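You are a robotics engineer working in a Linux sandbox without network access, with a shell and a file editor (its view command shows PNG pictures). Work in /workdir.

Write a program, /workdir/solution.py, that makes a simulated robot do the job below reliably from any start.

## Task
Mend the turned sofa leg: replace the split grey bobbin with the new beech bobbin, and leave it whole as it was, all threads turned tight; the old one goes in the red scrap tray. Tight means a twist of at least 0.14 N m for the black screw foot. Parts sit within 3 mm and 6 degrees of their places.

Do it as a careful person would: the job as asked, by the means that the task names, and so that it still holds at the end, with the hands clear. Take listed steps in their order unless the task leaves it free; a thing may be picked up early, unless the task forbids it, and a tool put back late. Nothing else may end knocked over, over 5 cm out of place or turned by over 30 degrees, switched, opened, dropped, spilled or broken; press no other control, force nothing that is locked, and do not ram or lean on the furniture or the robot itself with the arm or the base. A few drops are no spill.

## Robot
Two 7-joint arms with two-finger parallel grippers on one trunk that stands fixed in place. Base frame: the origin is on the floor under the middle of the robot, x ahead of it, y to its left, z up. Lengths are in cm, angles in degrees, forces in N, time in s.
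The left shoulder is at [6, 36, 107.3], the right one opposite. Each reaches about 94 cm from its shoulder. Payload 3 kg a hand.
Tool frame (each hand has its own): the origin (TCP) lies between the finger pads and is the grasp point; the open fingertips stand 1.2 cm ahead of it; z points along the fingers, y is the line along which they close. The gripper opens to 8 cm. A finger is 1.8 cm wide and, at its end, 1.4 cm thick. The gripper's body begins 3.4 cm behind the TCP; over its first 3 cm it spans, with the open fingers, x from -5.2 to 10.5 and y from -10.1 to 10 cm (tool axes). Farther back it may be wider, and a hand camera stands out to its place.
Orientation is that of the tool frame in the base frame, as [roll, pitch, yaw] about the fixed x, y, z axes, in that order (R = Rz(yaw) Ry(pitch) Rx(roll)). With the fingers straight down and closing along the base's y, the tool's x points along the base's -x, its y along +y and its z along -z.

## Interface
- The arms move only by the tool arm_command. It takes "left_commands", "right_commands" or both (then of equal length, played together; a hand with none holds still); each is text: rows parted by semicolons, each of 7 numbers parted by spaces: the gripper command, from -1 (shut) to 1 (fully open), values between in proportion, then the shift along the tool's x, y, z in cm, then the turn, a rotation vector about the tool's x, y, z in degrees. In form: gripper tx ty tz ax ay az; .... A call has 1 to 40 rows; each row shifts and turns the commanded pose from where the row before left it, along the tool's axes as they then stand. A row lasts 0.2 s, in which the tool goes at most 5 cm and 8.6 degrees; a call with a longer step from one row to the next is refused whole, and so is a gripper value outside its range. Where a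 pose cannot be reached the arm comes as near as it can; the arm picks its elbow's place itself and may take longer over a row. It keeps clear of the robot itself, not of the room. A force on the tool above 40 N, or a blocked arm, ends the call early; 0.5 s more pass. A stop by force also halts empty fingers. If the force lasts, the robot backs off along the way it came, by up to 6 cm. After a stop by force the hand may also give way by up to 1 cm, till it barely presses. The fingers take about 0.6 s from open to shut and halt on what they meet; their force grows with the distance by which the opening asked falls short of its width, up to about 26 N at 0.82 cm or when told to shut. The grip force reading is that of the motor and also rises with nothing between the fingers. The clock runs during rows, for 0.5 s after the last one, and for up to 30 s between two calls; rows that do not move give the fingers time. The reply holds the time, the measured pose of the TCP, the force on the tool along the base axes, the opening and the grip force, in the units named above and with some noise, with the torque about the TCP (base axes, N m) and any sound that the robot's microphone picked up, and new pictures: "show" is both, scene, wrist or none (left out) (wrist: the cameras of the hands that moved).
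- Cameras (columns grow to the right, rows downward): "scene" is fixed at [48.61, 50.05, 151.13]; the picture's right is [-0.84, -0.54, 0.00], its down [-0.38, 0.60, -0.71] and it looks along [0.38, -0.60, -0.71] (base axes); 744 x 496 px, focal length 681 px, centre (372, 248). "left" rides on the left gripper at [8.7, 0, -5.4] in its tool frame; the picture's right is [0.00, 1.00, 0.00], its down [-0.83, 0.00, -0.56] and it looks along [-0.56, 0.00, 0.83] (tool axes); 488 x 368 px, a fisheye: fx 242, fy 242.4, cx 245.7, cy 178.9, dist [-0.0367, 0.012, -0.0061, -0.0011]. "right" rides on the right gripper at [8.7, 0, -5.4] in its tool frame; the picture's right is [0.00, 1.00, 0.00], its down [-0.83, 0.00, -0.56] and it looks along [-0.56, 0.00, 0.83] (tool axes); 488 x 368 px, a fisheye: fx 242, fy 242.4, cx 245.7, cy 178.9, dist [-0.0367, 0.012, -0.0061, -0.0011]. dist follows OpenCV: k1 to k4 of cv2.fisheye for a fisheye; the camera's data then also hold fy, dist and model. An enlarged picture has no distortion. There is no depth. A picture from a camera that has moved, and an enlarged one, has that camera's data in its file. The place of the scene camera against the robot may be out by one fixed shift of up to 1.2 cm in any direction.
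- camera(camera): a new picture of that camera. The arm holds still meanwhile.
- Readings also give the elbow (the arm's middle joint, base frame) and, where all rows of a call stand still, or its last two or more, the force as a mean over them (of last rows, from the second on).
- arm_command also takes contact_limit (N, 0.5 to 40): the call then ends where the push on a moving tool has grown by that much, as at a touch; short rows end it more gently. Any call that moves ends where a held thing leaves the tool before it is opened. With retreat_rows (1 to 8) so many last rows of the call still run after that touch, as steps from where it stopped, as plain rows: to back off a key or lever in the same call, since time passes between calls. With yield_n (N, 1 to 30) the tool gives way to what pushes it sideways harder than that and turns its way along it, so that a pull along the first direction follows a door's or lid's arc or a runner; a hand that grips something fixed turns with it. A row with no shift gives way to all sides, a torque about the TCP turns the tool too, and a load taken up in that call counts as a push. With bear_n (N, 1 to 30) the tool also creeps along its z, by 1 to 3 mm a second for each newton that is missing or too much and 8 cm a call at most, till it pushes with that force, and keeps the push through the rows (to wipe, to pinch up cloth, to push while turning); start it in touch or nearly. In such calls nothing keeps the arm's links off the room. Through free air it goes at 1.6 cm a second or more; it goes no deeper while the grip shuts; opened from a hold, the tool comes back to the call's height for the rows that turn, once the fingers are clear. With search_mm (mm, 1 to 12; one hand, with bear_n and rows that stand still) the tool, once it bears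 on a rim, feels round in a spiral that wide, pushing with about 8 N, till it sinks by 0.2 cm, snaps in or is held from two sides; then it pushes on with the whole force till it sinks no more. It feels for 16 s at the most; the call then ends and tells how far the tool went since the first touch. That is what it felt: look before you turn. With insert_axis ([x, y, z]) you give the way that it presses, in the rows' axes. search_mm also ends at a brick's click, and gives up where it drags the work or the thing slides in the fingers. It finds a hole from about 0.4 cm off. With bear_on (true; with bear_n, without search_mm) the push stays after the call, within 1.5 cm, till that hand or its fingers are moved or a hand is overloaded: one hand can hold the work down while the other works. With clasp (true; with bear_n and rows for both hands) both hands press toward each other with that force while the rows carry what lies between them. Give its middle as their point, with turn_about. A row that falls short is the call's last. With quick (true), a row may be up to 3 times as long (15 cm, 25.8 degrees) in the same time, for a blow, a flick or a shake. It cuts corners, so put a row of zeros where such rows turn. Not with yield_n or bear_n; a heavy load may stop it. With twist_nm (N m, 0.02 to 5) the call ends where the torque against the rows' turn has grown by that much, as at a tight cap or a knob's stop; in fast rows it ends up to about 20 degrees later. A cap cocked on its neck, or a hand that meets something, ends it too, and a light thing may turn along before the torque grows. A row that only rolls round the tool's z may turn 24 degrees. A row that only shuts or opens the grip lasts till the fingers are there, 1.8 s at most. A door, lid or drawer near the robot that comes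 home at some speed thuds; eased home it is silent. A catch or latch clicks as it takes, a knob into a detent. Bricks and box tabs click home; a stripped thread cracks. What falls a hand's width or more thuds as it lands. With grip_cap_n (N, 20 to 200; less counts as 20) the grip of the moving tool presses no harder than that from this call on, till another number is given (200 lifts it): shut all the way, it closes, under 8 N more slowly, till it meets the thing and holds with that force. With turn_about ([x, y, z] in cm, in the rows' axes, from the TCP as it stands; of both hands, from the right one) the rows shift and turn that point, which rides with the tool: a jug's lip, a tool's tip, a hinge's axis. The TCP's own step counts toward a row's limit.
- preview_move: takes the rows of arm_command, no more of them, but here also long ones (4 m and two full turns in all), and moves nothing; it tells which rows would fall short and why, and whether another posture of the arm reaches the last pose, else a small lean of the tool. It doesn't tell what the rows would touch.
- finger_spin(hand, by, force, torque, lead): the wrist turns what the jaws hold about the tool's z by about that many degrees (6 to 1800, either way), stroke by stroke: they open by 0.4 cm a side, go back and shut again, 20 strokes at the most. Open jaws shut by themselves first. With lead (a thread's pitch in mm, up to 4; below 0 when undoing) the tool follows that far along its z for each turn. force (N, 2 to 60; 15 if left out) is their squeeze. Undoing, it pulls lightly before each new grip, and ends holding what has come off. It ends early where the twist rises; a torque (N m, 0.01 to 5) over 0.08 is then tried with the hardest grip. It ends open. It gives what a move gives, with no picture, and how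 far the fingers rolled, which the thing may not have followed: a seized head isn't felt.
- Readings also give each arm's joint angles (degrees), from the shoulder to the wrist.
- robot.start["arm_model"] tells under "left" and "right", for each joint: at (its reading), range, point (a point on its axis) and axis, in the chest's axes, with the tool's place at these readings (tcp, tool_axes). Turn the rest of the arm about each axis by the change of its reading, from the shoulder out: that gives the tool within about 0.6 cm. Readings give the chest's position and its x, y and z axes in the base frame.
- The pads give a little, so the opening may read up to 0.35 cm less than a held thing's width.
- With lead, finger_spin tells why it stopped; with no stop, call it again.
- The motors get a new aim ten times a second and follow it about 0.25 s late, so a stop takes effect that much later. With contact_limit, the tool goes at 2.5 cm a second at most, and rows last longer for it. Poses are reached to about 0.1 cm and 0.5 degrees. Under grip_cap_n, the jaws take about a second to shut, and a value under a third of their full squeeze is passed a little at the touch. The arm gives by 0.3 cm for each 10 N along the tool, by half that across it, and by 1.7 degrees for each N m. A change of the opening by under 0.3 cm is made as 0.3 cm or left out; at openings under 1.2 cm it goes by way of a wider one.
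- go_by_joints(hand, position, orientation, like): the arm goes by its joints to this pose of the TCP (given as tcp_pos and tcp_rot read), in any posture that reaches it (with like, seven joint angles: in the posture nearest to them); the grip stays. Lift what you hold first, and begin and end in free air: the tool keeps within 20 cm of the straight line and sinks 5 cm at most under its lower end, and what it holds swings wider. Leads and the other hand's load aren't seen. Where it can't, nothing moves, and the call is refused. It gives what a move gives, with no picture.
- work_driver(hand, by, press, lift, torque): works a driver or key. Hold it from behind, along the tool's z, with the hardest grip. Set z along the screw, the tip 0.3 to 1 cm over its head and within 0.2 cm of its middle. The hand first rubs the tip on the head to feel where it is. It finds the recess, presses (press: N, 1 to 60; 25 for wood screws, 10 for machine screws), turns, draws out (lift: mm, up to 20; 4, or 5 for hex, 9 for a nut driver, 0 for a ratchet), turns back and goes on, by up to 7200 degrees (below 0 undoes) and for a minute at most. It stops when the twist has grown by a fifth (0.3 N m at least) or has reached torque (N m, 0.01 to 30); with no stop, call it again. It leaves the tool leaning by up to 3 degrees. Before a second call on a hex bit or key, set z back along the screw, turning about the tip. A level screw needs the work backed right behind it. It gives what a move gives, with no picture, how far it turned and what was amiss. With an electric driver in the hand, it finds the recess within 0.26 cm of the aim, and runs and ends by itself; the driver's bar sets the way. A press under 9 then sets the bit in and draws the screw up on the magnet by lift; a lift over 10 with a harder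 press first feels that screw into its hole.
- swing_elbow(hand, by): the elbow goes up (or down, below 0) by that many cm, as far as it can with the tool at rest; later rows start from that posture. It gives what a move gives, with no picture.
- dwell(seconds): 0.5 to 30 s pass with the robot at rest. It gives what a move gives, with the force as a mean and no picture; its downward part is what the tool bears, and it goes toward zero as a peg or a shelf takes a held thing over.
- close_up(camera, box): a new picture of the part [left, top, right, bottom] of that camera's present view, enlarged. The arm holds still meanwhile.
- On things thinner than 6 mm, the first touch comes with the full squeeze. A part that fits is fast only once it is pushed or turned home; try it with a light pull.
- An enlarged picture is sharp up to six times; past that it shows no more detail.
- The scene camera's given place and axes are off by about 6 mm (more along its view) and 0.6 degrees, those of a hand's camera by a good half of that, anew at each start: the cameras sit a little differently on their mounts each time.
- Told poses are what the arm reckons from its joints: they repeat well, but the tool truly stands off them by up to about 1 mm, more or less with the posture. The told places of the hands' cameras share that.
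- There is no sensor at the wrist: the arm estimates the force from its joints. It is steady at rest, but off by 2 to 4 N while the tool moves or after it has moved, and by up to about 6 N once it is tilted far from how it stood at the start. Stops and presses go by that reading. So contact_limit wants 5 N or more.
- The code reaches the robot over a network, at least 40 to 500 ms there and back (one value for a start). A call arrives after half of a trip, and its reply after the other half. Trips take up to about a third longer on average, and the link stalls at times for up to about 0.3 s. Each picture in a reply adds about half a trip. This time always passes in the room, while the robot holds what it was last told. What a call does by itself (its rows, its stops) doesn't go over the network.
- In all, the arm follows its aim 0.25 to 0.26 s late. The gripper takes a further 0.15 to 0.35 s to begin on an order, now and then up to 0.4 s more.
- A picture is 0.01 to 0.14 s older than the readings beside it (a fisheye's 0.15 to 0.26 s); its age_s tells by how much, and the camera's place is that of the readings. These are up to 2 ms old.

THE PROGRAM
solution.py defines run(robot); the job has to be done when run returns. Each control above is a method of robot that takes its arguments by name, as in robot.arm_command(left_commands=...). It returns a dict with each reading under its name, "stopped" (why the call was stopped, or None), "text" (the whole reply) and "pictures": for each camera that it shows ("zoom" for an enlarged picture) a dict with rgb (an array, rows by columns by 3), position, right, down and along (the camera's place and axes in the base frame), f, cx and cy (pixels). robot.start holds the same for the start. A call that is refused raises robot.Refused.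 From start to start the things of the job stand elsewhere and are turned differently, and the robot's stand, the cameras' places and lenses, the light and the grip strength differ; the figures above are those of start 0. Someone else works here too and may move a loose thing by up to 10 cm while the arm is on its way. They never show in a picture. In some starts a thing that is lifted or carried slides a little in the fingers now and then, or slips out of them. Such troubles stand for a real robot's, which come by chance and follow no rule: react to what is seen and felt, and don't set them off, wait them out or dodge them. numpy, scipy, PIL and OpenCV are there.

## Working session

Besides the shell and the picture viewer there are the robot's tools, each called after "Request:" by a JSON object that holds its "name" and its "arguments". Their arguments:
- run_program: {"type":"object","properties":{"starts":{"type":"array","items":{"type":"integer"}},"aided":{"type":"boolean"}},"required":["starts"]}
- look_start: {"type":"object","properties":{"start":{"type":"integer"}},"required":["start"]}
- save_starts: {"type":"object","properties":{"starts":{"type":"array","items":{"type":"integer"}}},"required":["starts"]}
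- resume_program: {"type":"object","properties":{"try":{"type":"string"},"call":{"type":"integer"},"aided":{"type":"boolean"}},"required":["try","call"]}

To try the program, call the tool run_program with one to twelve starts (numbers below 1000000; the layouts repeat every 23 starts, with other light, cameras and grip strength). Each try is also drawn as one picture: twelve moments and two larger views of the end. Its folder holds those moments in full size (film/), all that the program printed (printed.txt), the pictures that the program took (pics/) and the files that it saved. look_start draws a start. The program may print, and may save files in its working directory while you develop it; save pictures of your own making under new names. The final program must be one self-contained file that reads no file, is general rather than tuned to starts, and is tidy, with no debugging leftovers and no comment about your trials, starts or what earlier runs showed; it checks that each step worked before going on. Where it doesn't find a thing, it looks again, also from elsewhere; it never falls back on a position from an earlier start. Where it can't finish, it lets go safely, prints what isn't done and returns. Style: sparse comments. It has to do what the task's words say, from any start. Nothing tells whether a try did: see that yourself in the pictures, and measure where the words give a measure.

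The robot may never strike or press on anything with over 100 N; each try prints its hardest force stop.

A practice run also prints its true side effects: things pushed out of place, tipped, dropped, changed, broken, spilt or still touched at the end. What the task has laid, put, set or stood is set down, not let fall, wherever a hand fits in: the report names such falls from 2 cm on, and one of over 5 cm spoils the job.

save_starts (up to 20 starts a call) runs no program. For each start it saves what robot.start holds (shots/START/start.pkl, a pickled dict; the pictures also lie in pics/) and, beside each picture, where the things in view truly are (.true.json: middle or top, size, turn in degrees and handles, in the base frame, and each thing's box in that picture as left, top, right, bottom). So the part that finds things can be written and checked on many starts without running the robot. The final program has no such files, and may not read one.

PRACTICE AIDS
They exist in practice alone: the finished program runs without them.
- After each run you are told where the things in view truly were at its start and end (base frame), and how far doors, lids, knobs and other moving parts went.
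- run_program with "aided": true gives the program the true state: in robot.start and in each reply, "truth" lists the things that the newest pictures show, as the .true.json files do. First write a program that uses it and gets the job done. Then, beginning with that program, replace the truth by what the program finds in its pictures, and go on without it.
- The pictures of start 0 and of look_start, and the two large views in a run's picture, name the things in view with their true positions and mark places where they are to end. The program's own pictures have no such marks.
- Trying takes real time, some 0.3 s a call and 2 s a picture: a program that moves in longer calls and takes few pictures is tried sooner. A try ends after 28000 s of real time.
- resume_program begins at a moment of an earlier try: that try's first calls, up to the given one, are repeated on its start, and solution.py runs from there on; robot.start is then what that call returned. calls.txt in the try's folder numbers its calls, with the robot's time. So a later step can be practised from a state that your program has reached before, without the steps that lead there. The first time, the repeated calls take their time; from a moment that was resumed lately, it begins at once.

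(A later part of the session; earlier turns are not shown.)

```bash
cd /workdir && cat src/d_bench.py src/e_find.py
```

```text
# ---------------------------------------------------------------- the hand and what it must keep clear of

FINGER_BOXES = np.array([[-0.9, 0.9, 0, 1.45, -0.6, 1.2], [-1.0, 1.0, 0.3, 2.1, -1.4, -0.6],
                         [-1.05, 1.05, 0.3, 2.65, -3.4, -1.4]]).reshape(-1, 3, 2)
BODY_BOXES = np.array([[-1.95, 1.95, -10.2, 10.2, -10.5, -3.4], [-2.5, 2.5, -8, 8, -10.5, -6],
                       [-3.15, 3.15, -4, 4, -11, -8.5], [-2.6, 2.6, -10.5, 10.5, -15, -10],
                       [-5.2, -2, -2, 2, -8.4, -4.5], [-4.4, 4.4, -3, 3, -25, -10.8], [-3, 3, -4.4, 4.4, -25, -10.8],
                       [7.7, 11.5, -1.3, 1.3, -8.5, -5], [2, 8, -0.6, 0.6, -10.2, -7.6]]).reshape(-1, 3, 2)


def box_skins(boxes, spacing):
    skins = []
    for box in boxes:
        points = grid(*(np.linspace(a, b, int((b - a) / spacing) + 2) for a, b in box))
        skins.append(points[np.isclose(points[..., None], box).any((1, 2))])
    return np.vstack(skins)


FINGER_SKIN, BODY_SKIN = box_skins(FINGER_BOXES, 0.7), box_skins(BODY_BOXES, 1.0)


def finger_boxes(opening):
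    one = FINGER_BOXES + np.array([0, opening / 2, 0])[:, None]
    return np.vstack([one, np.sort(one * np.array([1, -1, 1])[:, None])])


@dataclass(eq=False)
class Pose:
    """The camera's side of the hand faces the azimuth; the fingers lean that way by tilt, and sideways by roll."""
    tcp: np.ndarray
    az: float
    tilt: float = 0.0
    roll: float = 0.0

    @property
    def axes(self):
        ahead = heading(self.az)
        left = np.cross(UP, ahead)
        return turn(ahead, self.roll) @ turn(left, -self.tilt) @ np.c_[ahead, -left, -UP]

    def moved(self, shift):
        return replace(self, tcp=self.tcp + shift)

    def toward(self, other, part):
        mine, theirs = (np.r_[p.tcp, p.az, p.tilt, p.roll] for p in (self, other))
        mix = mine + part * (theirs - mine)
        return Pose(mix[:3], *mix[3:])

    def steps_to(self, other, stride):
        swing = np.linalg.norm([other.az - self.az, other.tilt - self.tilt]) + abs(other.roll - self.roll)
        count = int(np.ceil(max(np.linalg.norm(other.tcp - self.tcp) / stride, swing / 8, 1e-6)))
        return [self.toward(other, (k + 1) / count) for k in range(count)]

    def fingers(self, opening):
        one = FINGER_SKIN + [0, opening / 2, 0]
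        return self.tcp + np.vstack([one, one * [1, -1, 1]]) @ self.axes.T

    def body(self):
        return self.tcp + BODY_SKIN @ self.axes.T

    def hand(self, opening):
        return np.vstack([self.fingers(opening), self.body()])


def block(centre, top, half=(0, 0), yaw=0.0, radius=0.0):
    return [centre[0], centre[1], np.radians(yaw), half[0], half[1], radius, top]


def part_block(part, centre, axis):
    flat = abs(axis[2]) > 0.95
    radius = part.radius if flat else np.linalg.norm(part.profile, axis=1).max()
    return block(centre, centre[2] + part.rest_height(-axis), radius=radius)


def gaps(points, blocks):
    """Level distance from each point to each block."""
    dx, dy = points[:, :1] - blocks[:, 0], points[:, 1:2] - blocks[:, 1]
    cos, sin = np.cos(blocks[:, 2]), np.sin(blocks[:, 2])
    u, v = abs(dx * cos + dy * sin) - blocks[:, 3], abs(dy * cos - dx * sin) - blocks[:, 4]
    return np.hypot(np.maximum(u, 0), np.maximum(v, 0)) + np.minimum(np.maximum(u, v), 0) - blocks[:, 5]


def clearance(points, blocks):
    points = points[points[:, 2] < blocks[:, 6].max() + 3]
    return float(np.maximum(gaps(points, blocks), points[:, 2:] - blocks[:, 6]).min(initial=3))


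def lift_needed(points, blocks, margin):
    tops = np.where(gaps(points, blocks) < margin, blocks[:, 6], TABLE).max(1)
    return float((tops + margin - points[:, 2]).max())


class Bench:
    """What is known of the table. Its edges, the leaflet and the sample book lie fixed about the bolted leg."""

    def __init__(self, parts):
        self.parts = parts
        self.leg, self.leg_yaw, self.tray, self.tray_yaw = None, 0.0, None, 0.0

    def inside(self, points):
        """How far points lie inside the free table top."""
        x, y = np.moveaxis((points - self.leg)[..., :2], -1, 0)
        return np.min([x + 24.5, 12.5 - x, y + 22, 24.5 - y], 0)

    def floor(self, point):
        if self.tray is not None and abs((point - self.tray) @ turn(UP, self.tray_yaw))[:2].max() < TRAY_HALF:
            return TRAY_FLOOR
        return 73.5 if (abs((point - self.leg) @ turn(UP, self.leg_yaw))[:2] < [3.3, 5.8]).all() else TABLE

    def blocks(self, without=()):
        leg = self.leg
        rows = [block(leg, 73.8, (3.3, 5.8), self.leg_yaw), block(leg, STACK_BASE, (2.9, 3.8), self.leg_yaw),
                block(leg, ROD_TOP, radius=ROD_RADIUS),
                block(leg + [0, 44.5, 0], 75.0, (25, 20)), block(leg + [0, 53, 0], 79.0, (25, 20))]
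        rows += [block(leg + [32 + 1.07 * k, 0, 0], TABLE + 1.5 * (k + 1), (20, 70)) for k in range(9)]
        rows.append(block(leg + [41.7, 0, 0], 90, (20, 70)))
        if self.tray is not None:
            rows += [block(self.tray + (TRAY_HALF - 0.15) * heading(yaw), TRAY_RIM, (0.15, TRAY_HALF), yaw)
                     for yaw in self.tray_yaw + np.arange(0, 360, 90)]
        rows += [part_block(p, p.centre, p.axis) for p in self.parts
                 if p.where in ("leg", "table", "tray") and p.centre is not None and p not in without]
        return np.array(rows)

    def leg_boxes(self):
        """The rod and what is on it, as boxes that block the view."""
        sizes = [(ROD_RADIUS, STACK_BASE, ROD_TOP)] + [
            (p.radius, p.centre[2] - p.height / 2, p.centre[2] + p.height / 2) for p in self.parts if p.where == "leg"]
        return np.array([[[-r, r], [-r, r], [low, high]] for r, low, high in sizes])


# ---------------------------------------------------------------- finding things

SIDEWAYS = [heading(a) for a in range(0, 360, 15)]


def plan_view(view, centre, radius, height, cell=0.2):
    """The picture laid onto a level plane: the cells' places, their colours, and which are in sight."""
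    ticks = np.arange(-radius, radius, cell)
    places = (at_height(centre, height) + grid(ticks, ticks)).reshape(len(ticks), -1, 3)
    pixels = view.project(places)
    return places, view.sample(cv2.blur(view.rgb, (3, 3)), pixels), view.sees(pixels)


def table_colour(view):
    rgb = view.rgb[::4, ::4][view.open[::4, ::4] > 0] + 1
    warmth, redness = np.log(rgb[:, 0] / rgb[:, 2]), np.log(rgb[:, 0] / rgb[:, 1])
    wood = (warmth > 0.2) & (warmth < 1.1) & (redness < 0.55) & (rgb[:, 1] > 30)
    return np.median(rgb[wood] if wood.sum() > 50 else rgb, 0)


def blobs(places, mask, bridge):
    """The patches of a mask on a plan view, largest first: centre, yaw of the short side, sides, area."""
    cell = places[1, 0, 0] - places[0, 0, 0]
    mask = cv2.morphologyEx(mask.astype(np.uint8), cv2.MORPH_OPEN, np.ones((3, 3)))
    count, labels = cv2.connectedComponents(cv2.dilate(mask, np.ones((bridge, bridge))))
    found = []
    for label in range(1, count):
        points = places[(labels == label) & (mask > 0)]
        centre, sides, yaw = cv2.minAreaRect(points[:, :2].astype(np.float32))
        found.append((np.r_[centre, 0], yaw + 90 * (sides[0] > sides[1]), sorted(sides), len(points) * cell ** 2))
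    return sorted(found, key=lambda blob: -blob[3])


def square_edges(half_x, half_y, count):
    corners = np.array([[1, 1, 0], [-1, 1, 0], [-1, -1, 0], [1, -1, 0]]) * [half_x, half_y, 0]
    after = np.roll(corners, -1, 0)
    return segments(np.stack([corners + 0.1 * (after - corners), after - 0.1 * (after - corners)], 1), count)


def best_shift(view, edges, place, axes, shifts):
    scores = edge_scores(view, *edges(view, place, axes), shifts)[0]
    return scores.max(), place + shifts[scores.argmax()]


def level_shifts(view, place, radius):
    ticks = np.arange(-radius, radius, 1.3 / view.pixels_per_cm(place))
    return grid(ticks, ticks)


def fit_oblong(view, edges, centre, yaw, radius):
    shifts = level_shifts(view, centre, radius)
    tries = [(*best_shift(view, edges, centre, turn(UP, a), shifts), a) for a in yaw + np.arange(-9, 10, 3)]
    _, centre, yaw = max(tries, key=lambda t: t[0])
    centre, axes, share = fit_edges(view, edges, centre, turn(UP, yaw), [0.5, 0.5, 0.05, 0, 0, 3])
    return centre, np.degrees(np.arctan2(axes[1, 0], axes[0, 0])), share


def find_plate(view, centre, radius):
    """The blue base plate: its middle and yaw, or None."""
    places, rgb, seen = plan_view(view, centre, radius, 73.5)
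    tint = (rgb + 1) / table_colour(view)
    blue = seen & (tint[..., 2] > 2.1 * tint[..., 0])
    fits = [fit_oblong(view, rigid(*square_edges(3.3, 5.8, 16)), at_height(middle, 73.5), yaw, 2.0)
            for middle, yaw, sides, area in blobs(places, blue, 9)
            if area > 12 and 4.5 < sides[0] < 9 and 9 < sides[1] < 14.5 and np.hypot(*middle[:2]) < 90]
    fits = sorted((f for f in fits if f[2] > 0.45), key=lambda f: f[0][0])
    return (at_height(fits[0][0], 0), fits[0][1]) if fits else None


def find_tray(view, bench, centre, radius):
    """The red tray: its middle and yaw, or None."""
    places, rgb, seen = plan_view(view, centre, radius, TRAY_RIM - 0.5)
    tint = (rgb + 1) / table_colour(view)
    red = seen & (tint[..., 0] > 1.7 * tint[..., 1]) & (bench.inside(places) > -2)
    for middle, yaw, sides, area in blobs(places, red, 5)[:1]:
        if area > 35 and sides[1] > 8.5:
            edges = rigid(*map(np.vstack, zip(*(square_edges(h, h, 16) for h in (TRAY_HALF, TRAY_HALF - 0.3)))))
            middle, yaw, share = fit_oblong(view, edges, at_height(middle, TRAY_RIM), yaw, 2.5)
            inner = abs((places - middle) @ turn(UP, yaw))[..., :2].max(-1) < TRAY_HALF + 1.3
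            if share > 0.35 and (red & inner).sum() > 0.85 * red.sum():
                return at_height(middle, 0), yaw
    return None


def colour_mismatch(view, part, place, axes):
    """How unlike the part's colour the picture is inside its outline; 1 is as far as light and shade take it."""
    rim = part.silhouette(view, place, axes, 24)[0]
    pixels = view.project(np.vstack([place + k * (rim - place) for k in (0.6, 0.72, 0.84)]))
    seen = view.sees(pixels)
    if seen.mean() < 0.4:
        return np.inf
    off = np.log((np.median(view.sample(view.rgb, pixels[seen]), 0) + 1) / table_colour(view) / part.colour)
    return float(np.hypot(np.linalg.norm(off - off.mean()) / 0.3, off.mean() / 0.6))


@dataclass
class Sighting:
    centre: np.ndarray
    axis: np.ndarray
    share: float
    mismatch: float

    @property
    def merit(self):
        return self.share - 0.15 * self.mismatch


def judge(view, part, place, axis, spread):
    place, axes, share = fit_edges(view, part.edges, place, axes_along(axis), spread)
    return Sighting(place, axes[:, 2], share, colour_mismatch(view, part, place, axes))


def convincing(sightings, share=0.6):
    good = [s for s in sightings if s.share > share and s.mismatch < 1]
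    return max(good, key=lambda s: s.merit, default=None)


def sight_near(view, part, centre, axes_to_try, radius, spread):
    """The part within a small radius of where it is thought to be, or None."""
    shifts = level_shifts(view, centre, radius)
    floor = centre[2] - part.rest_height(part.axis)
    starts = [(*best_shift(view, part.edges, at_height(centre, floor + part.rest_height(a)), axes_along(a), shifts), a)
              for a in axes_to_try]
    starts.sort(key=lambda s: -s[0])
    return convincing([judge(view, part, place, axis, spread) for _, place, axis in starts[:4]])


def sight_anywhere(view, part, bench, centre, radius, axes_to_try):
    """The part lying anywhere on the table within the radius, or None."""
    busy = sum(np.linalg.norm(s, axis=-1) ** 2 for s in view.slopes) > 0.025 ** 2
    window = int(2.3 * part.radius * view.pixels_per_cm(at_height(centre, TABLE)))
    busy = cv2.boxFilter(busy * view.open, -1, (window, window), normalize=False) / window
    others = np.array([part_block(p, p.centre, p.axis) for p in bench.parts if p is not part
                       and p.where in ("table", "tray") and p.centre is not None] + [block(bench.leg, 0, radius=1)])
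    ticks, starts = np.arange(-radius + 3, radius, 6.0), []
    for tile in at_height(centre, TABLE + 1) + grid(ticks, ticks):
        shifts = level_shifts(view, tile, 3)
        shifts = shifts[(view.sample(busy, view.project(tile + shifts)) > 3) & (bench.inside(tile + shifts) > -3)
                        & (gaps(tile + shifts, others).min(1) > 0.3)]
        for axis in axes_to_try if len(shifts) else ():
            place = at_height(tile, TABLE + part.rest_height(axis))
            points, tangents = part.edges(view, place, axes_along(axis))
            scores = edge_scores(view, points[::2], tangents[::2], shifts)[0]
            starts.append((scores.max(), place + shifts[scores.argmax()], axis))
    starts.sort(key=lambda s: -s[0])
    return convincing([judge(view, part, place, axis, [0.3, 0.3, 0.2, 2, 2, 4]) for _, place, axis in starts[:40]])


def sight_in_hand(view, part, offset, axis):
    """The held part, allowing that it has slid or swung between the pads, or None."""
    place, tool = view.tcp + view.tool @ offset, view.tool
    shifts = grid(np.arange(-1, 1.01, 0.04), [0], np.arange(-1, 1.01, 0.08)) @ np.c_[
        view.axes[1], tool[:, 1], view.axes[2]].T
    starts = []
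    for swing in range(-24, 25, 4):
        leaning = turn(tool[:, 1], swing) @ tool @ axis
        starts.append((*best_shift(view, part.edges, place, axes_along(leaning), shifts), leaning))
    starts.sort(key=lambda s: -s[0])
    found = [judge(view, part, place, leaning, [0.3, 0.3, 0.3, 3, 3, 3]) for _, place, leaning in starts[:4]]
    return max((s for s in found if s.share > 0.55), key=lambda s: s.share, default=None)


def find_rod_tip(view, guess, radius):
    edges = rigid(*map(np.vstack, zip(circle(ROD_RADIUS - 0.08, 0, 32), circle(ROD_RADIUS, -0.08, 32))))
    tip = at_height(guess, ROD_TOP)
    tip = best_shift(view, edges, tip, np.eye(3), level_shifts(view, tip, radius))[1]
    tip, _, share = fit_edges(view, edges, tip, np.eye(3), [0.2, 0.2, 0, 0, 0, 0], (2, 2))
    return at_height(tip, 0) if share > 0.5 else None
```

```bash
cd /workdir && cat src/f_arm.py && cat dev.py lay.py
```

```text
# ---------------------------------------------------------------- one arm

class Arm:
    REACH, WRIST_BACK, WRIST_ASIDE, UPPER_ARM, FOREARM = 71.9, 20.7, 8.8, 32.66, 39.28

    def __init__(self, robot, side):
        self.robot, self.side, self.sign = robot, side, 1 if side == "left" else -1
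        self.shoulder = np.array([6.0, 36.0 * self.sign, 107.3])
        self.lens = robot.start["pictures"][side]
        self.mount, self.calibrated = NOMINAL_MOUNT, False
        self.held, self.offset, self.held_axis = None, None, None
        self.rod = None
        self.read(robot.start)
        self.opening = min(self.width, 8.0)
        self.adopt_reading()
        self.home = Pose(np.array([44.0, 38.0 * self.sign, 106.0]), 100.0 * self.sign)

    def read(self, reply):
        def reading(name):
            return np.array(reply[f"{self.side}_{name}"], float)

        self.tcp, self.width, self.joints = reading("tcp_pos"), float(reading("grip_width")), reading("joint angles")
        self.axes = Rotation.from_euler("xyz", reading("tcp_rot"), degrees=True).as_matrix()
        self.stopped = reply.get("stopped")

    def adopt_reading(self):
        """Takes the measured pose as the commanded one."""
        x, y, z = self.axes.T
        az = np.degrees(np.arctan2(*np.cross(y, z)[1::-1]))
        middle = self.outward(self.tcp) + self.sign * (180 + self.joints[6])
        az += 360 * round((middle - az) / 360)
        self.pose = Pose(self.tcp, az, np.degrees(np.arcsin(z @ heading(az))), -np.degrees(np.arcsin(y[2])))
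        self.aim = (self.tcp, self.axes)

    def outward(self, point):
        return float(np.degrees(np.arctan2(*(point - self.shoulder)[1::-1])))

    def slack(self, pose):
        """How far a pose is from the limits of the arm's stretch, wrist bend and wrist roll, in cm or the like."""
        axes = pose.axes
        v = (pose.tcp - self.shoulder) @ axes - [0, 0, self.WRIST_BACK]
        aside = np.hypot(v[0], v[1]) - self.WRIST_ASIDE
        span = np.hypot(aside, v[2])
        cosine = (span ** 2 + self.FOREARM ** 2 - self.UPPER_ARM ** 2) / (2 * span * self.FOREARM)
        bend = np.degrees(np.arctan2(aside, v[2]) - np.arccos(min(cosine, 1))) - 12.1
        roll = self.sign * np.degrees(np.arctan2(v[1], v[0]))
        roll += 360 * round((self.sign * (pose.az - self.outward(pose.tcp)) - roll) / 360)
        return min(self.REACH - span, (bend + 33) / 4, (roll + 29) / 6, (299 - roll) / 6)

    def send(self, rows, **options):
        for first in range(0, len(rows), 40):
            text = "; ".join(" ".join(f"{v:.4f}" for v in row) for row in rows[first:first + 40])
            self.read(self.robot.arm_command(**{f"{self.side}_commands": text}, **options))
            if self.stopped:
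                self.adopt_reading()
                break
        if self.held and self.opening == 0 and self.width < 0.6 * min(2 * self.held.radius, self.held.height) + 0.3:
            part, self.held = self.held, None
            part.where, part.centre = "lost", self.tcp
            raise Trouble(f"the {part.name} slipped out of the fingers")
        return not self.stopped

    def row(self, shift=(0, 0, 0), spin=(0, 0, 0)):
        return [np.clip(self.opening / 4 - 1, -1, 1), *shift, *spin]

    def rows_through(self, poses, stride):
        rows = []
        for goal in poses:
            for pose in self.pose.steps_to(goal, stride):
                (tcp, axes), new_axes = self.aim, pose.axes
                spin = Rotation.from_matrix(axes.T @ new_axes).as_rotvec(degrees=True)
                count = int(np.linalg.norm(spin) / 8.5) + 1
                for k in range(count):
                    turned = axes @ turn(spin, k / count)
                    rows.append(self.row((pose.tcp - tcp) @ turned / count, spin / count))
                self.aim = (pose.tcp, new_axes)
            self.pose = goal
        return rows

    def go(self, *poses, stride=3.0, rest=0, **options):
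        """Moves through the poses; False if the move was stopped."""
        return self.send(self.rows_through(poses, stride) + [self.row()] * rest, **options)

    def must_go(self, *poses, **options):
        if not self.go(*poses, **options) or np.linalg.norm(self.tcp - poses[-1].tcp) > 1.0:
            self.adopt_reading()
            raise Trouble(f"the {self.side} arm did not get where it should")

    def settle(self, pose, tolerance=0.05):
        """Brings the measured place onto the pose."""
        for _ in range(4):
            error = pose.tcp - self.tcp
            if np.linalg.norm(error * [1, 1, 0.5]) < tolerance:
                break
            self.must_go(self.pose.moved(np.clip(0.9 * error, -0.3, 0.3)), rest=1)

    def lower(self, height, stride=0.5, limit=6):
        """Goes straight down until a touch; returns how far above the height it stopped."""
        for _ in range(3):
            before = self.tcp[2]
            if self.go(self.pose.moved((height - self.tcp[2]) * UP), stride=stride, contact_limit=limit):
                return 0.0
            if before - self.tcp[2] < 0.25 or self.tcp[2] - height < 0.3:
                break
            self.go(self.pose.moved(0.1 * UP), rest=1)
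        return max(self.tcp[2] - height, 0.0)

    def jaw_row(self, opening):
        self.opening = opening
        return [self.row()]

    def jaws(self, opening):
        self.send(self.jaw_row(opening))

    def twist_rows(self, degrees):
        """Rows that turn an upright hand anticlockwise as seen from above."""
        count = int(abs(degrees) / 23.9) + 1
        self.pose = replace(self.pose, az=self.pose.az + degrees)
        self.aim = (self.aim[0], self.aim[1] @ turn(UP, -degrees))
        return [self.row(spin=(0, 0, -degrees / count))] * count

    def load_points(self, pose):
        if not self.held:
            return np.zeros((0, 3))
        skin = np.vstack([self.held.skin[::3], self.held.skin[::5] * [0.3, 0.3, 1]])
        return pose.tcp + (self.offset + skin @ axes_along(self.held_axis).T) @ pose.axes.T

    def look(self, centre, radius, hide_hand=True):
        """An enlarged picture of a ball of space."""
        local = (centre - self.tcp - self.axes @ self.mount[0]) @ (self.mount[1] @ self.axes.T).T
        aside = np.hypot(*local[:2]) + 1e-9
        middle = [self.lens["cx"], self.lens["cy"]] + self.lens["f"] * np.arctan2(aside, local[2]) * local[:2] / aside
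        half = self.lens["f"] * np.arctan2(radius, np.linalg.norm(local))
        size = np.array(self.lens["rgb"].shape[1::-1])
        middle = np.clip(middle, 20, size - 20)
        box = np.r_[np.maximum(middle - half, 0), np.minimum(middle + half, size)].round().astype(int).tolist()
        view = View(self.robot.close_up(camera=self.side, box=box)["pictures"]["zoom"], self.tcp, self.mount)
        if hide_hand:
            view.hide(np.vstack([finger_boxes(self.width), BODY_BOXES[:1]]), view.tcp, view.tool)
        return view
import pickle,glob,json,time
exec(''.join(open(f).read() for f in sorted(glob.glob('/workdir/src/[a-e]_*.py'))))
def draw(view,sets,scale=1):
    im=cv2.resize(view.rgb.astype(np.uint8),None,fx=scale,fy=scale,interpolation=cv2.INTER_CUBIC)
    for k,P in enumerate(sets):
        for u in view.project(P): cv2.circle(im,tuple(np.round((u+.5)*scale-.5).astype(int).tolist()),1,[(0,255,0),(255,0,255),(0,255,255)][k%3],-1)
    return im
def sheet(ims,cols,path='/workdir/my/a.png'):
    h,w=ims[0].shape[:2]; M=np.zeros((h*-(-len(ims)//cols),w*cols,3),np.uint8)
    for i,im in enumerate(ims): M[i//cols*h:i//cols*h+im.shape[0],i%cols*w:i%cols*w+im.shape[1]]=im
    cv2.imwrite(path,M[...,::-1])
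np.set_printoptions(precision=2,suppress=True,linewidth=170)
import json
LAY={}
for s in range(23):
    T={}
    for c in ['scene','left','right']:
        for t in json.load(open(f'shots/{s}/pics/000_{c}.true.json'))['things']: T.setdefault(t['name'],t)
    LAY[s]=dict(leg=T['dark leg collar']['centre'][:2] if 'dark leg collar' in T else None,bob=T.get('new beech bobbin',{}).get('centre',[None]*3)[:2],tray=T['scrap tray']['top'][:2],yaw=T['scrap tray']['yaw'])
if __name__=='__main__':
    for s,v in LAY.items(): print(s,v)
```

```bash
cd /workdir && cat lib1.py ex10.py; cat ex9.py; cat m.py; cat shots/0/pics/000_scene.true.json | head -c 3500; ls runs
```

```text
import numpy as np, pickle, time
from scipy.spatial.transform import Rotation as Rot
def R_of(rpy): return Rot.from_euler('xyz',rpy,degrees=True).as_matrix()
def toolR(az,tilt):
    a,t=np.radians([az,tilt])
    h=np.array([np.cos(a),np.sin(a),0]); up=np.array([0,0,1.])
    z=np.sin(t)*h-np.cos(t)*up
    x=np.cos(t)*h+np.sin(t)*up
    return np.c_[x,np.cross(z,x),z]
def tr(r,name):
    for t in r.get('truth',[]):
        if name in t['name']: return t.get('centre',t.get('top')),t['yaw'],t.get('tilt')
class Arm:
    def __init__(s,robot,side):
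        s.robot,s.side=robot,side; s.upd(robot.start); s.grip=min(1,s.w/4-1); s.sync()
    def sync(s): s.cp,s.cR=s.p,s.R
    def upd(s,r):
        k=s.side+'_'; s.r=r; s.p=np.array(r[k+'tcp_pos']); s.R=R_of(r[k+'tcp_rot']); s.q=np.array(r[k+'joint angles']); s.w=r[k+'grip_width']; s.f=np.array(r.get(k+'mean force',r[k+'wrist_force'])); s.m=r[k+'moment']; return r
    def send(s,rows,**k):
        for r in rows:
            s.cp=s.cp+s.cR@np.array(r[1:4]); s.cR=s.cR@Rot.from_rotvec(r[4:],degrees=True).as_matrix()
        r=s.upd(s.robot.arm_command(**{s.side+'_commands':'; '.join(' '.join('%.4f'%v for v in r) for r in rows)},**k))
        if r['stopped']: s.sync()
        return r
    def go(s,p,R=None,step=4,ang=8,wait=0,**k):
        if R is None: R=s.cR
        d=np.array(p,float)-s.cp; rv=Rot.from_matrix(s.cR.T@R).as_rotvec()
        n=max(1,int(np.ceil(np.linalg.norm(d)/step)),int(np.ceil(np.degrees(np.linalg.norm(rv))/ang)))
        rows=[];Rk=s.cR
        for i in range(n):
            rows.append([s.grip,*(Rk.T@d/n),*np.degrees(rv/n)]); Rk=Rk@Rot.from_rotvec(rv/n).as_matrix()
        rows+=[[s.grip,0,0,0,0,0,0]]*wait
        while len(rows)>40:
            s.send(rows[:40]); rows=rows[40:]
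        return s.send(rows,**k)
    def exact(s,p,R=None):
        s.go(p,R,wait=1)
        for i in range(2):
            e=np.array(p)-s.p
            if np.linalg.norm(e)<.05: break
            s.go(s.cp+np.clip(e,-.2,.2),wait=1)
    def roll(s,a,**k):
        n=int(np.ceil(abs(a)/23.9)); return s.send([[s.grip,0,0,0,0,0,a/n]]*n,**k)
    def jaw(s,w): s.grip=max(-1,w/4-1); return s.send([[s.grip,0,0,0,0,0,0]])
    def st(s): return 't%.1f p%s rot%s q7 %.0f w%.2f f%s m%s %s'%(s.r['clock'],s.p,s.r[s.side+'_tcp_rot'],s.q[6],s.w,s.f.round(1),s.m,s.r['stopped'])
def run(robot):
    L=Arm(robot,'left'); A=Arm(robot,'right'); log={}
    def shot(name,arm,box): 
        r=robot.close_up(camera=arm.side,box=box); log[name]=dict(r['pictures']['zoom'],tcp=arm.p,R=arm.R,w=arm.w)
    L.go([66,20,92],toolR(90,0)); L.go([70,14,90],toolR(-15,40))
    for w in [1.5,4,7]: L.jaw(w); shot(f'L{w}',L,[115,160,375,340])
    L.go([60,30,100],toolR(90,0)); L.go([42,36,106])
    A.go([56,-14,102],toolR(-90,0),ang=8.4); A.go([68,-2,92],toolR(28,40))
    for w in [1.5,4,7]: A.jaw(w); shot(f'R{w}',A,[115,160,375,340])
    A.jaw(8); A.go([58,-10,100],toolR(-30,0))
    h=np.array([np.cos(.45),np.sin(.45),0]); n=np.array([-h[1],h[0],0])
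    R=np.c_[n,np.cross(h,n),h]; p=np.array([76.5,1.5,90])-13*h
    A.upd(robot.go_by_joints(hand='right',position=p.tolist(),orientation=Rot.from_matrix(R).as_euler('xyz',degrees=True).tolist())); A.sync()
    A.go(A.p-[0,0,5.5],step=2,contact_limit=10,show='wrist'); print(A.st(),A.q)
    shot('side',A,[130,90,290,220])
    pickle.dump(log,open('log.pkl','wb'))
def run(robot):
    L=Arm(robot,'left'); A=Arm(robot,'right')
    R=toolR(28,40); h=np.array([np.cos(np.radians(28)),np.sin(np.radians(28)),0])
    last={}
    def see(tag):
        r=robot.camera(camera='right'); b=tr(r,'new'); t=tr(r,'red scrap') or tr(r,'scrap')
        if t and 'tray' in last and np.hypot(*(np.array(t[0][:2])-last['tray']))>.3: print('TRAY moved',t)
        if t: last['tray']=np.array(t[0][:2])
        return b
    b0=tr(robot.start,'new')
    L.go([42,36,106]); A.go([56,-14,102],toolR(-90,0),ang=8.4); A.go([58,-6,100],R,ang=8.4)
    b=see('s'); print('b',b0,b)
    spots=[[66,16],[65,0],[62,10],[66,17],[65,1]]
    for c in range(4):
        for k in range(3):
            if b is None or b[2]>10 or b[0][2]<73: return
            g=np.r_[b[0][:2],74.7]-.1*h; A.grip=.7
            A.go([*g[:2],87]); A.go(g+[0,0,4]); b2=see('h')
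            if b2 and np.hypot(*(np.array(b2[0])-b[0])[:2])<.3: break
            print('MOVED',round(A.r['clock']),b,b2); b=b2; A.go([*g[:2],87])
        A.go(g,step=2,wait=1); A.jaw(0); w0=A.w
        A.go([*g[:2],87],step=3); b1=see('l'); w1=A.w; d1=b1 and ((np.array(b1[0])-A.p).round(1).tolist(),b1[2]); s1=A.r['stopped']
        A.go([*spots[c],87]); b=see('c'); d2=b and ((np.array(b[0])-A.p).round(1).tolist(),b[2])
        print(c,'t',round(A.r['clock']),w0,w1,d1,s1,A.w,d2,A.r['stopped'],[l for l in A.r['text'].split('\n') if 'sound' in l or 'heard' in l])
        if A.w>1:
            A.go([*spots[c],77]); A.go([*spots[c],74.7],step=.5,contact_limit=6); A.jaw(6.8); A.go([*spots[c],87])
        else: A.jaw(8); A.go([58,0,100])
        b=see('p')
import sys
from PIL import Image,ImageDraw
out=sys.argv[1]; cols=int(sys.argv[2]); fs=sys.argv[3:]
ims=[Image.open(f).convert('RGB') for f in fs]
w=max(i.size[0] for i in ims); h=max(i.size[1] for i in ims)
rows=(len(ims)+cols-1)//cols
M=Image.new('RGB',(w*cols,h*rows))
for i,im in enumerate(ims):
    ImageDraw.Draw(im).text((3,3),fs[i].split('/')[-1],fill=(255,0,255)); M.paste(im,((i%cols)*w,(i//cols)*h))
M.save(out)
{"time_s": 0.0, "things": [{"name": "new beech bobbin", "centre": [63.3, -0.6, 74.2], "size": [5.0, 4.8, 2.5], "yaw": -139.0, "tilt": 0, "foot_top_z": [73.0, 75.5], "box": [462, 362, 485, 397]}, {"name": "dark leg collar", "centre": [76.5, 1.5, 77.8], "size": [4.4, 4.2, 1.0], "yaw": -90.0, "tilt": 0, "foot_top_z": [77.3, 78.3], "box": [370, 327, 403, 346]}, {"name": "grey leg baluster", "centre": [76.5, 1.5, 79.6], "size": [4.2, 4.0, 2.6], "yaw": -90.0, "tilt": 0, "foot_top_z": [78.3, 80.9], "box": [371, 316, 403, 339]}, {"name": "white leg bead", "centre": [76.5, 1.5, 81.5], "size": [3.4, 3.2, 1.2], "yaw": -90.0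, "tilt": 0, "foot_top_z": [80.9, 82.1], "box": [374, 308, 401, 325]}, {"name": "brass leg ferrule", "centre": [76.5, 1.5, 82.6], "size": [2.6, 2.5, 1.0], "yaw": -90.0, "tilt": 0, "foot_top_z": [82.1, 83.1], "box": [377, 309, 398, 318]}, {"name": "black screw foot", "centre": [76.5, 1.5, 84.1], "size": [3.2, 3.2, 1.8], "yaw": -90.0, "tilt": 0, "foot_top_z": [83.2, 85.0], "box": [375, 288, 401, 314]}, {"name": "split grey bobbin", "centre": [76.5, 1.5, 76.0], "size": [5.0, 4.8, 2.5], "yaw": -90.0, "tilt": 0, "foot_top_z": [74.8, 77.3], "box": [368, 333, 405, 356]}, {"name": "scrap tray", "top": [78.4, -13.1, 73.4], "size": [9.4, 9.4], "yaw": -85.0}, {"name": "green velvet swatch", "centre": [64.0, 28.8, 74.4], "size": [5.0, 12.6, 0.4], "yaw": -90.0, "tilt": 0, "foot_top_z": [74.2, 74.6]}, {"name": "teal corduroy swatch", "centre": [62.0, 36.4, 74.4], "size": [5.0, 5.8, 0.4], "yaw": -90.0, "tilt": 0, "foot_top_z": [74.2, 74.6]}, {"name": "brass post cap", "centre": [60.0, 42.8, 73.6], "size": [1.5, 1.5, 1.3], "yaw": -90.0, "tilt": 0, "foot_top_z": [73.0, 74.3]}, {"name": "ribbed card rest", "centre": [72.0, 32.6, 73.6], "size": [12.8, 30.0, 1.2], "yaw": -90.0, "tilt": 0, "foot_top_z": [73.0, 74.2], "box": [169, 453, 243, 496]}, {"name": "brass post cap", "centre": [60.0, 47.6, 73.6], "size": [1.5, 1.5, 1.3], "yaw": -90.0, "tilt": 0, "foot_top_z": [73.0, 74.3]}, {"name": "red canvas swatch", "centre": [78.0, 28.8, 74.4], "size": [5.0, 7.5, 0.4], "yaw": -90.0, "tilt": 0, "foot_top_z": [74.2, 74.6], "box": [216, 471, 275, 496]}, {"name": "blue twill swatch", "centre": [78.2, 36.4, 74.4], "size": [5.0, 16.0, 0.4], "yaw": -90.0, "tilt": 0, "foot_top_z": [74.2, 74.6]}]}003_start1
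004_start1
005_start1
006_start1
007_start1
008_start0
008_start10
008_start13
008_start17
008_start18
008_start2
008_start21
008_start22
008_start3
008_start4
008_start5
008_start8
009_start1
010_start1
011_start0
011_start1
011_start12
011_start14
011_start20
011_start23
011_start24
011_start30
011_start35
011_start37
011_start43
011_start7
012_start4
013_start4
```

View /workdir/start0/pics/000_scene.png

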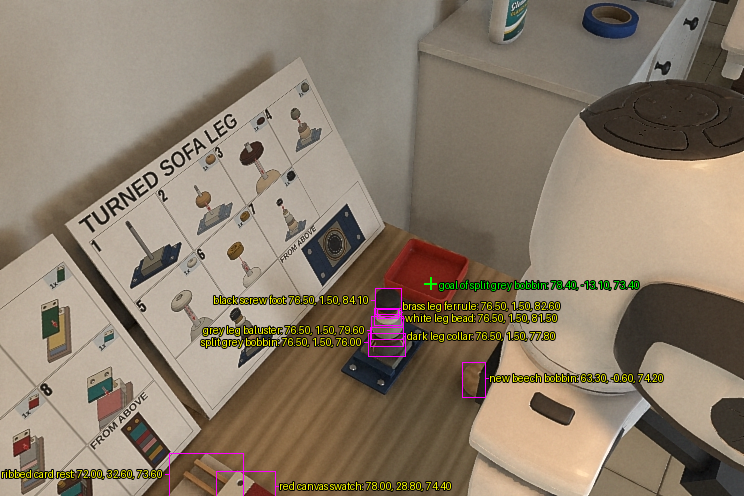

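```bash
cd /workdir && python3 lay.py; cat ex7.py | head -60
```

```text
0 {'leg': [76.5, 1.5], 'bob': [63.3, -0.6], 'tray': [78.4, -13.1], 'yaw': -85.0}
1 {'leg': [76.5, 1.5], 'bob': [67.2, 11.5], 'tray': [71.0, -11.4], 'yaw': -109.0}
2 {'leg': [76.5, 1.5], 'bob': [84.2, 0.9], 'tray': [76.1, -12.2], 'yaw': -77.0}
3 {'leg': [76.5, 1.5], 'bob': [83.8, 15.0], 'tray': [76.2, -13.3], 'yaw': -99.0}
4 {'leg': [76.5, 1.5], 'bob': [65.0, -10.0], 'tray': [81.4, -12.3], 'yaw': -92.0}
5 {'leg': [76.5, -8.5], 'bob': [63.9, -3.0], 'tray': [64.8, -17.2], 'yaw': -84.0}
6 {'leg': [76.5, 1.5], 'bob': [81.9, 18.1], 'tray': [79.2, -11.6], 'yaw': -118.0}
7 {'leg': [76.5, 1.5], 'bob': [69.9, 12.0], 'tray': [80.0, -9.9], 'yaw': -74.0}
8 {'leg': [76.5, -3.5], 'bob': [82.5, 11.5], 'tray': [75.4, -15.1], 'yaw': -83.0}
9 {'leg': [76.5, 1.5], 'bob': [81.5, 11.6], 'tray': [75.2, -12.1], 'yaw': -106.0}
10 {'leg': [76.5, 1.5], 'bob': [81.3, 15.1], 'tray': [72.4, -11.8], 'yaw': -62.0}
11 {'leg': [76.5, 1.5], 'bob': [68.3, 19.4], 'tray': [73.2, -12.4], 'yaw': -79.0}
12 {'leg': [76.5, 1.5], 'bob': [64.1, 9.9], 'tray': [79.0, -12.5], 'yaw': -104.0}
13 {'leg': [76.5, 1.5], 'bob': [59.1, 0.6], 'tray': [73.6, -12.3], 'yaw': -90.0}
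14 {'leg': [76.5, 1.5], 'bob': [67.0, 10.2], 'tray': [78.2, -12.4], 'yaw': -74.0}
15 {'leg': [76.5, 1.5], 'bob': [78.8, 19.5], 'tray': [75.4, -12.8], 'yaw': -97.0}
16 {'leg': [76.5, 1.5], 'bob': [83.8, 3.9], 'tray': [81.5, -13.6], 'yaw': -92.0}
17 {'leg': [76.5, 1.5], 'bob': [71.3, -12.4], 'tray': [81.5, -12.5], 'yaw': -90.0}
18 {'leg': [76.5, -3.5], 'bob': [75.9, 9.3], 'tray': [71.9, -15.7], 'yaw': -100.0}
19 {'leg': [76.5, 1.5], 'bob': [74.3, 16.2], 'tray': [74.8, -11.2], 'yaw': -84.0}
20 {'leg': [76.5, 1.5], 'bob': [67.0, 8.9], 'tray': [75.2, -11.8], 'yaw': -51.0}
21 {'leg': [76.5, -8.5], 'bob': [84.7, -7.5], 'tray': [80.3, -20.7], 'yaw': -66.0}
22 {'leg': [76.5, -3.5], 'bob': [83.2, 7.5], 'tray': [66.7, 9.9], 'yaw': -74.0}
def run(robot):
    A=Arm(robot,'right'); leg=[76.5,1.5]
    def z(): return tr(robot.close_up(camera='right',box=[165,190,325,340]),'foot')
    A.jaw(4.6); print(A.st())
    A.roll(100-A.q[6]); print(A.st()); top=84.55
    for k in range(10):
        A.exact([*leg,top]); A.jaw(0); print(k,'grip',A.st())
        A.roll(-290); print('  turned',A.st())
        z0=A.p[2]; A.go(A.cp+[0,0,.35],wait=2); print('  pull',round(A.p[2]-z0,2),A.f,z())
        if A.p[2]-z0>.25 and k>3: break
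        A.go(A.cp-[0,0,.3]); A.jaw(4.6); A.roll(290); top+=.1
    A.go(A.cp+[0,0,2],step=.5,contact_limit=8); print('off',A.st(),z())
    A.exact([*leg,A.p[2]]); A.go(A.cp-[0,0,3],step=.3,contact_limit=5); print('on',A.st(),z())
    for k in range(10):
        A.roll(290,bear_n=4,twist_nm=.1); A.sync(); print(k,'screw',A.st(),z())
        if A.r['stopped']: break
        A.jaw(4.6); A.roll(-190-A.q[6]); A.exact([*leg,A.p[2]]); A.jaw(2.6)
    r=robot.finger_spin(hand='right',by=360,lead=1.25,force=20,torque=.25); A.upd(r); print(r['text'],z())
```

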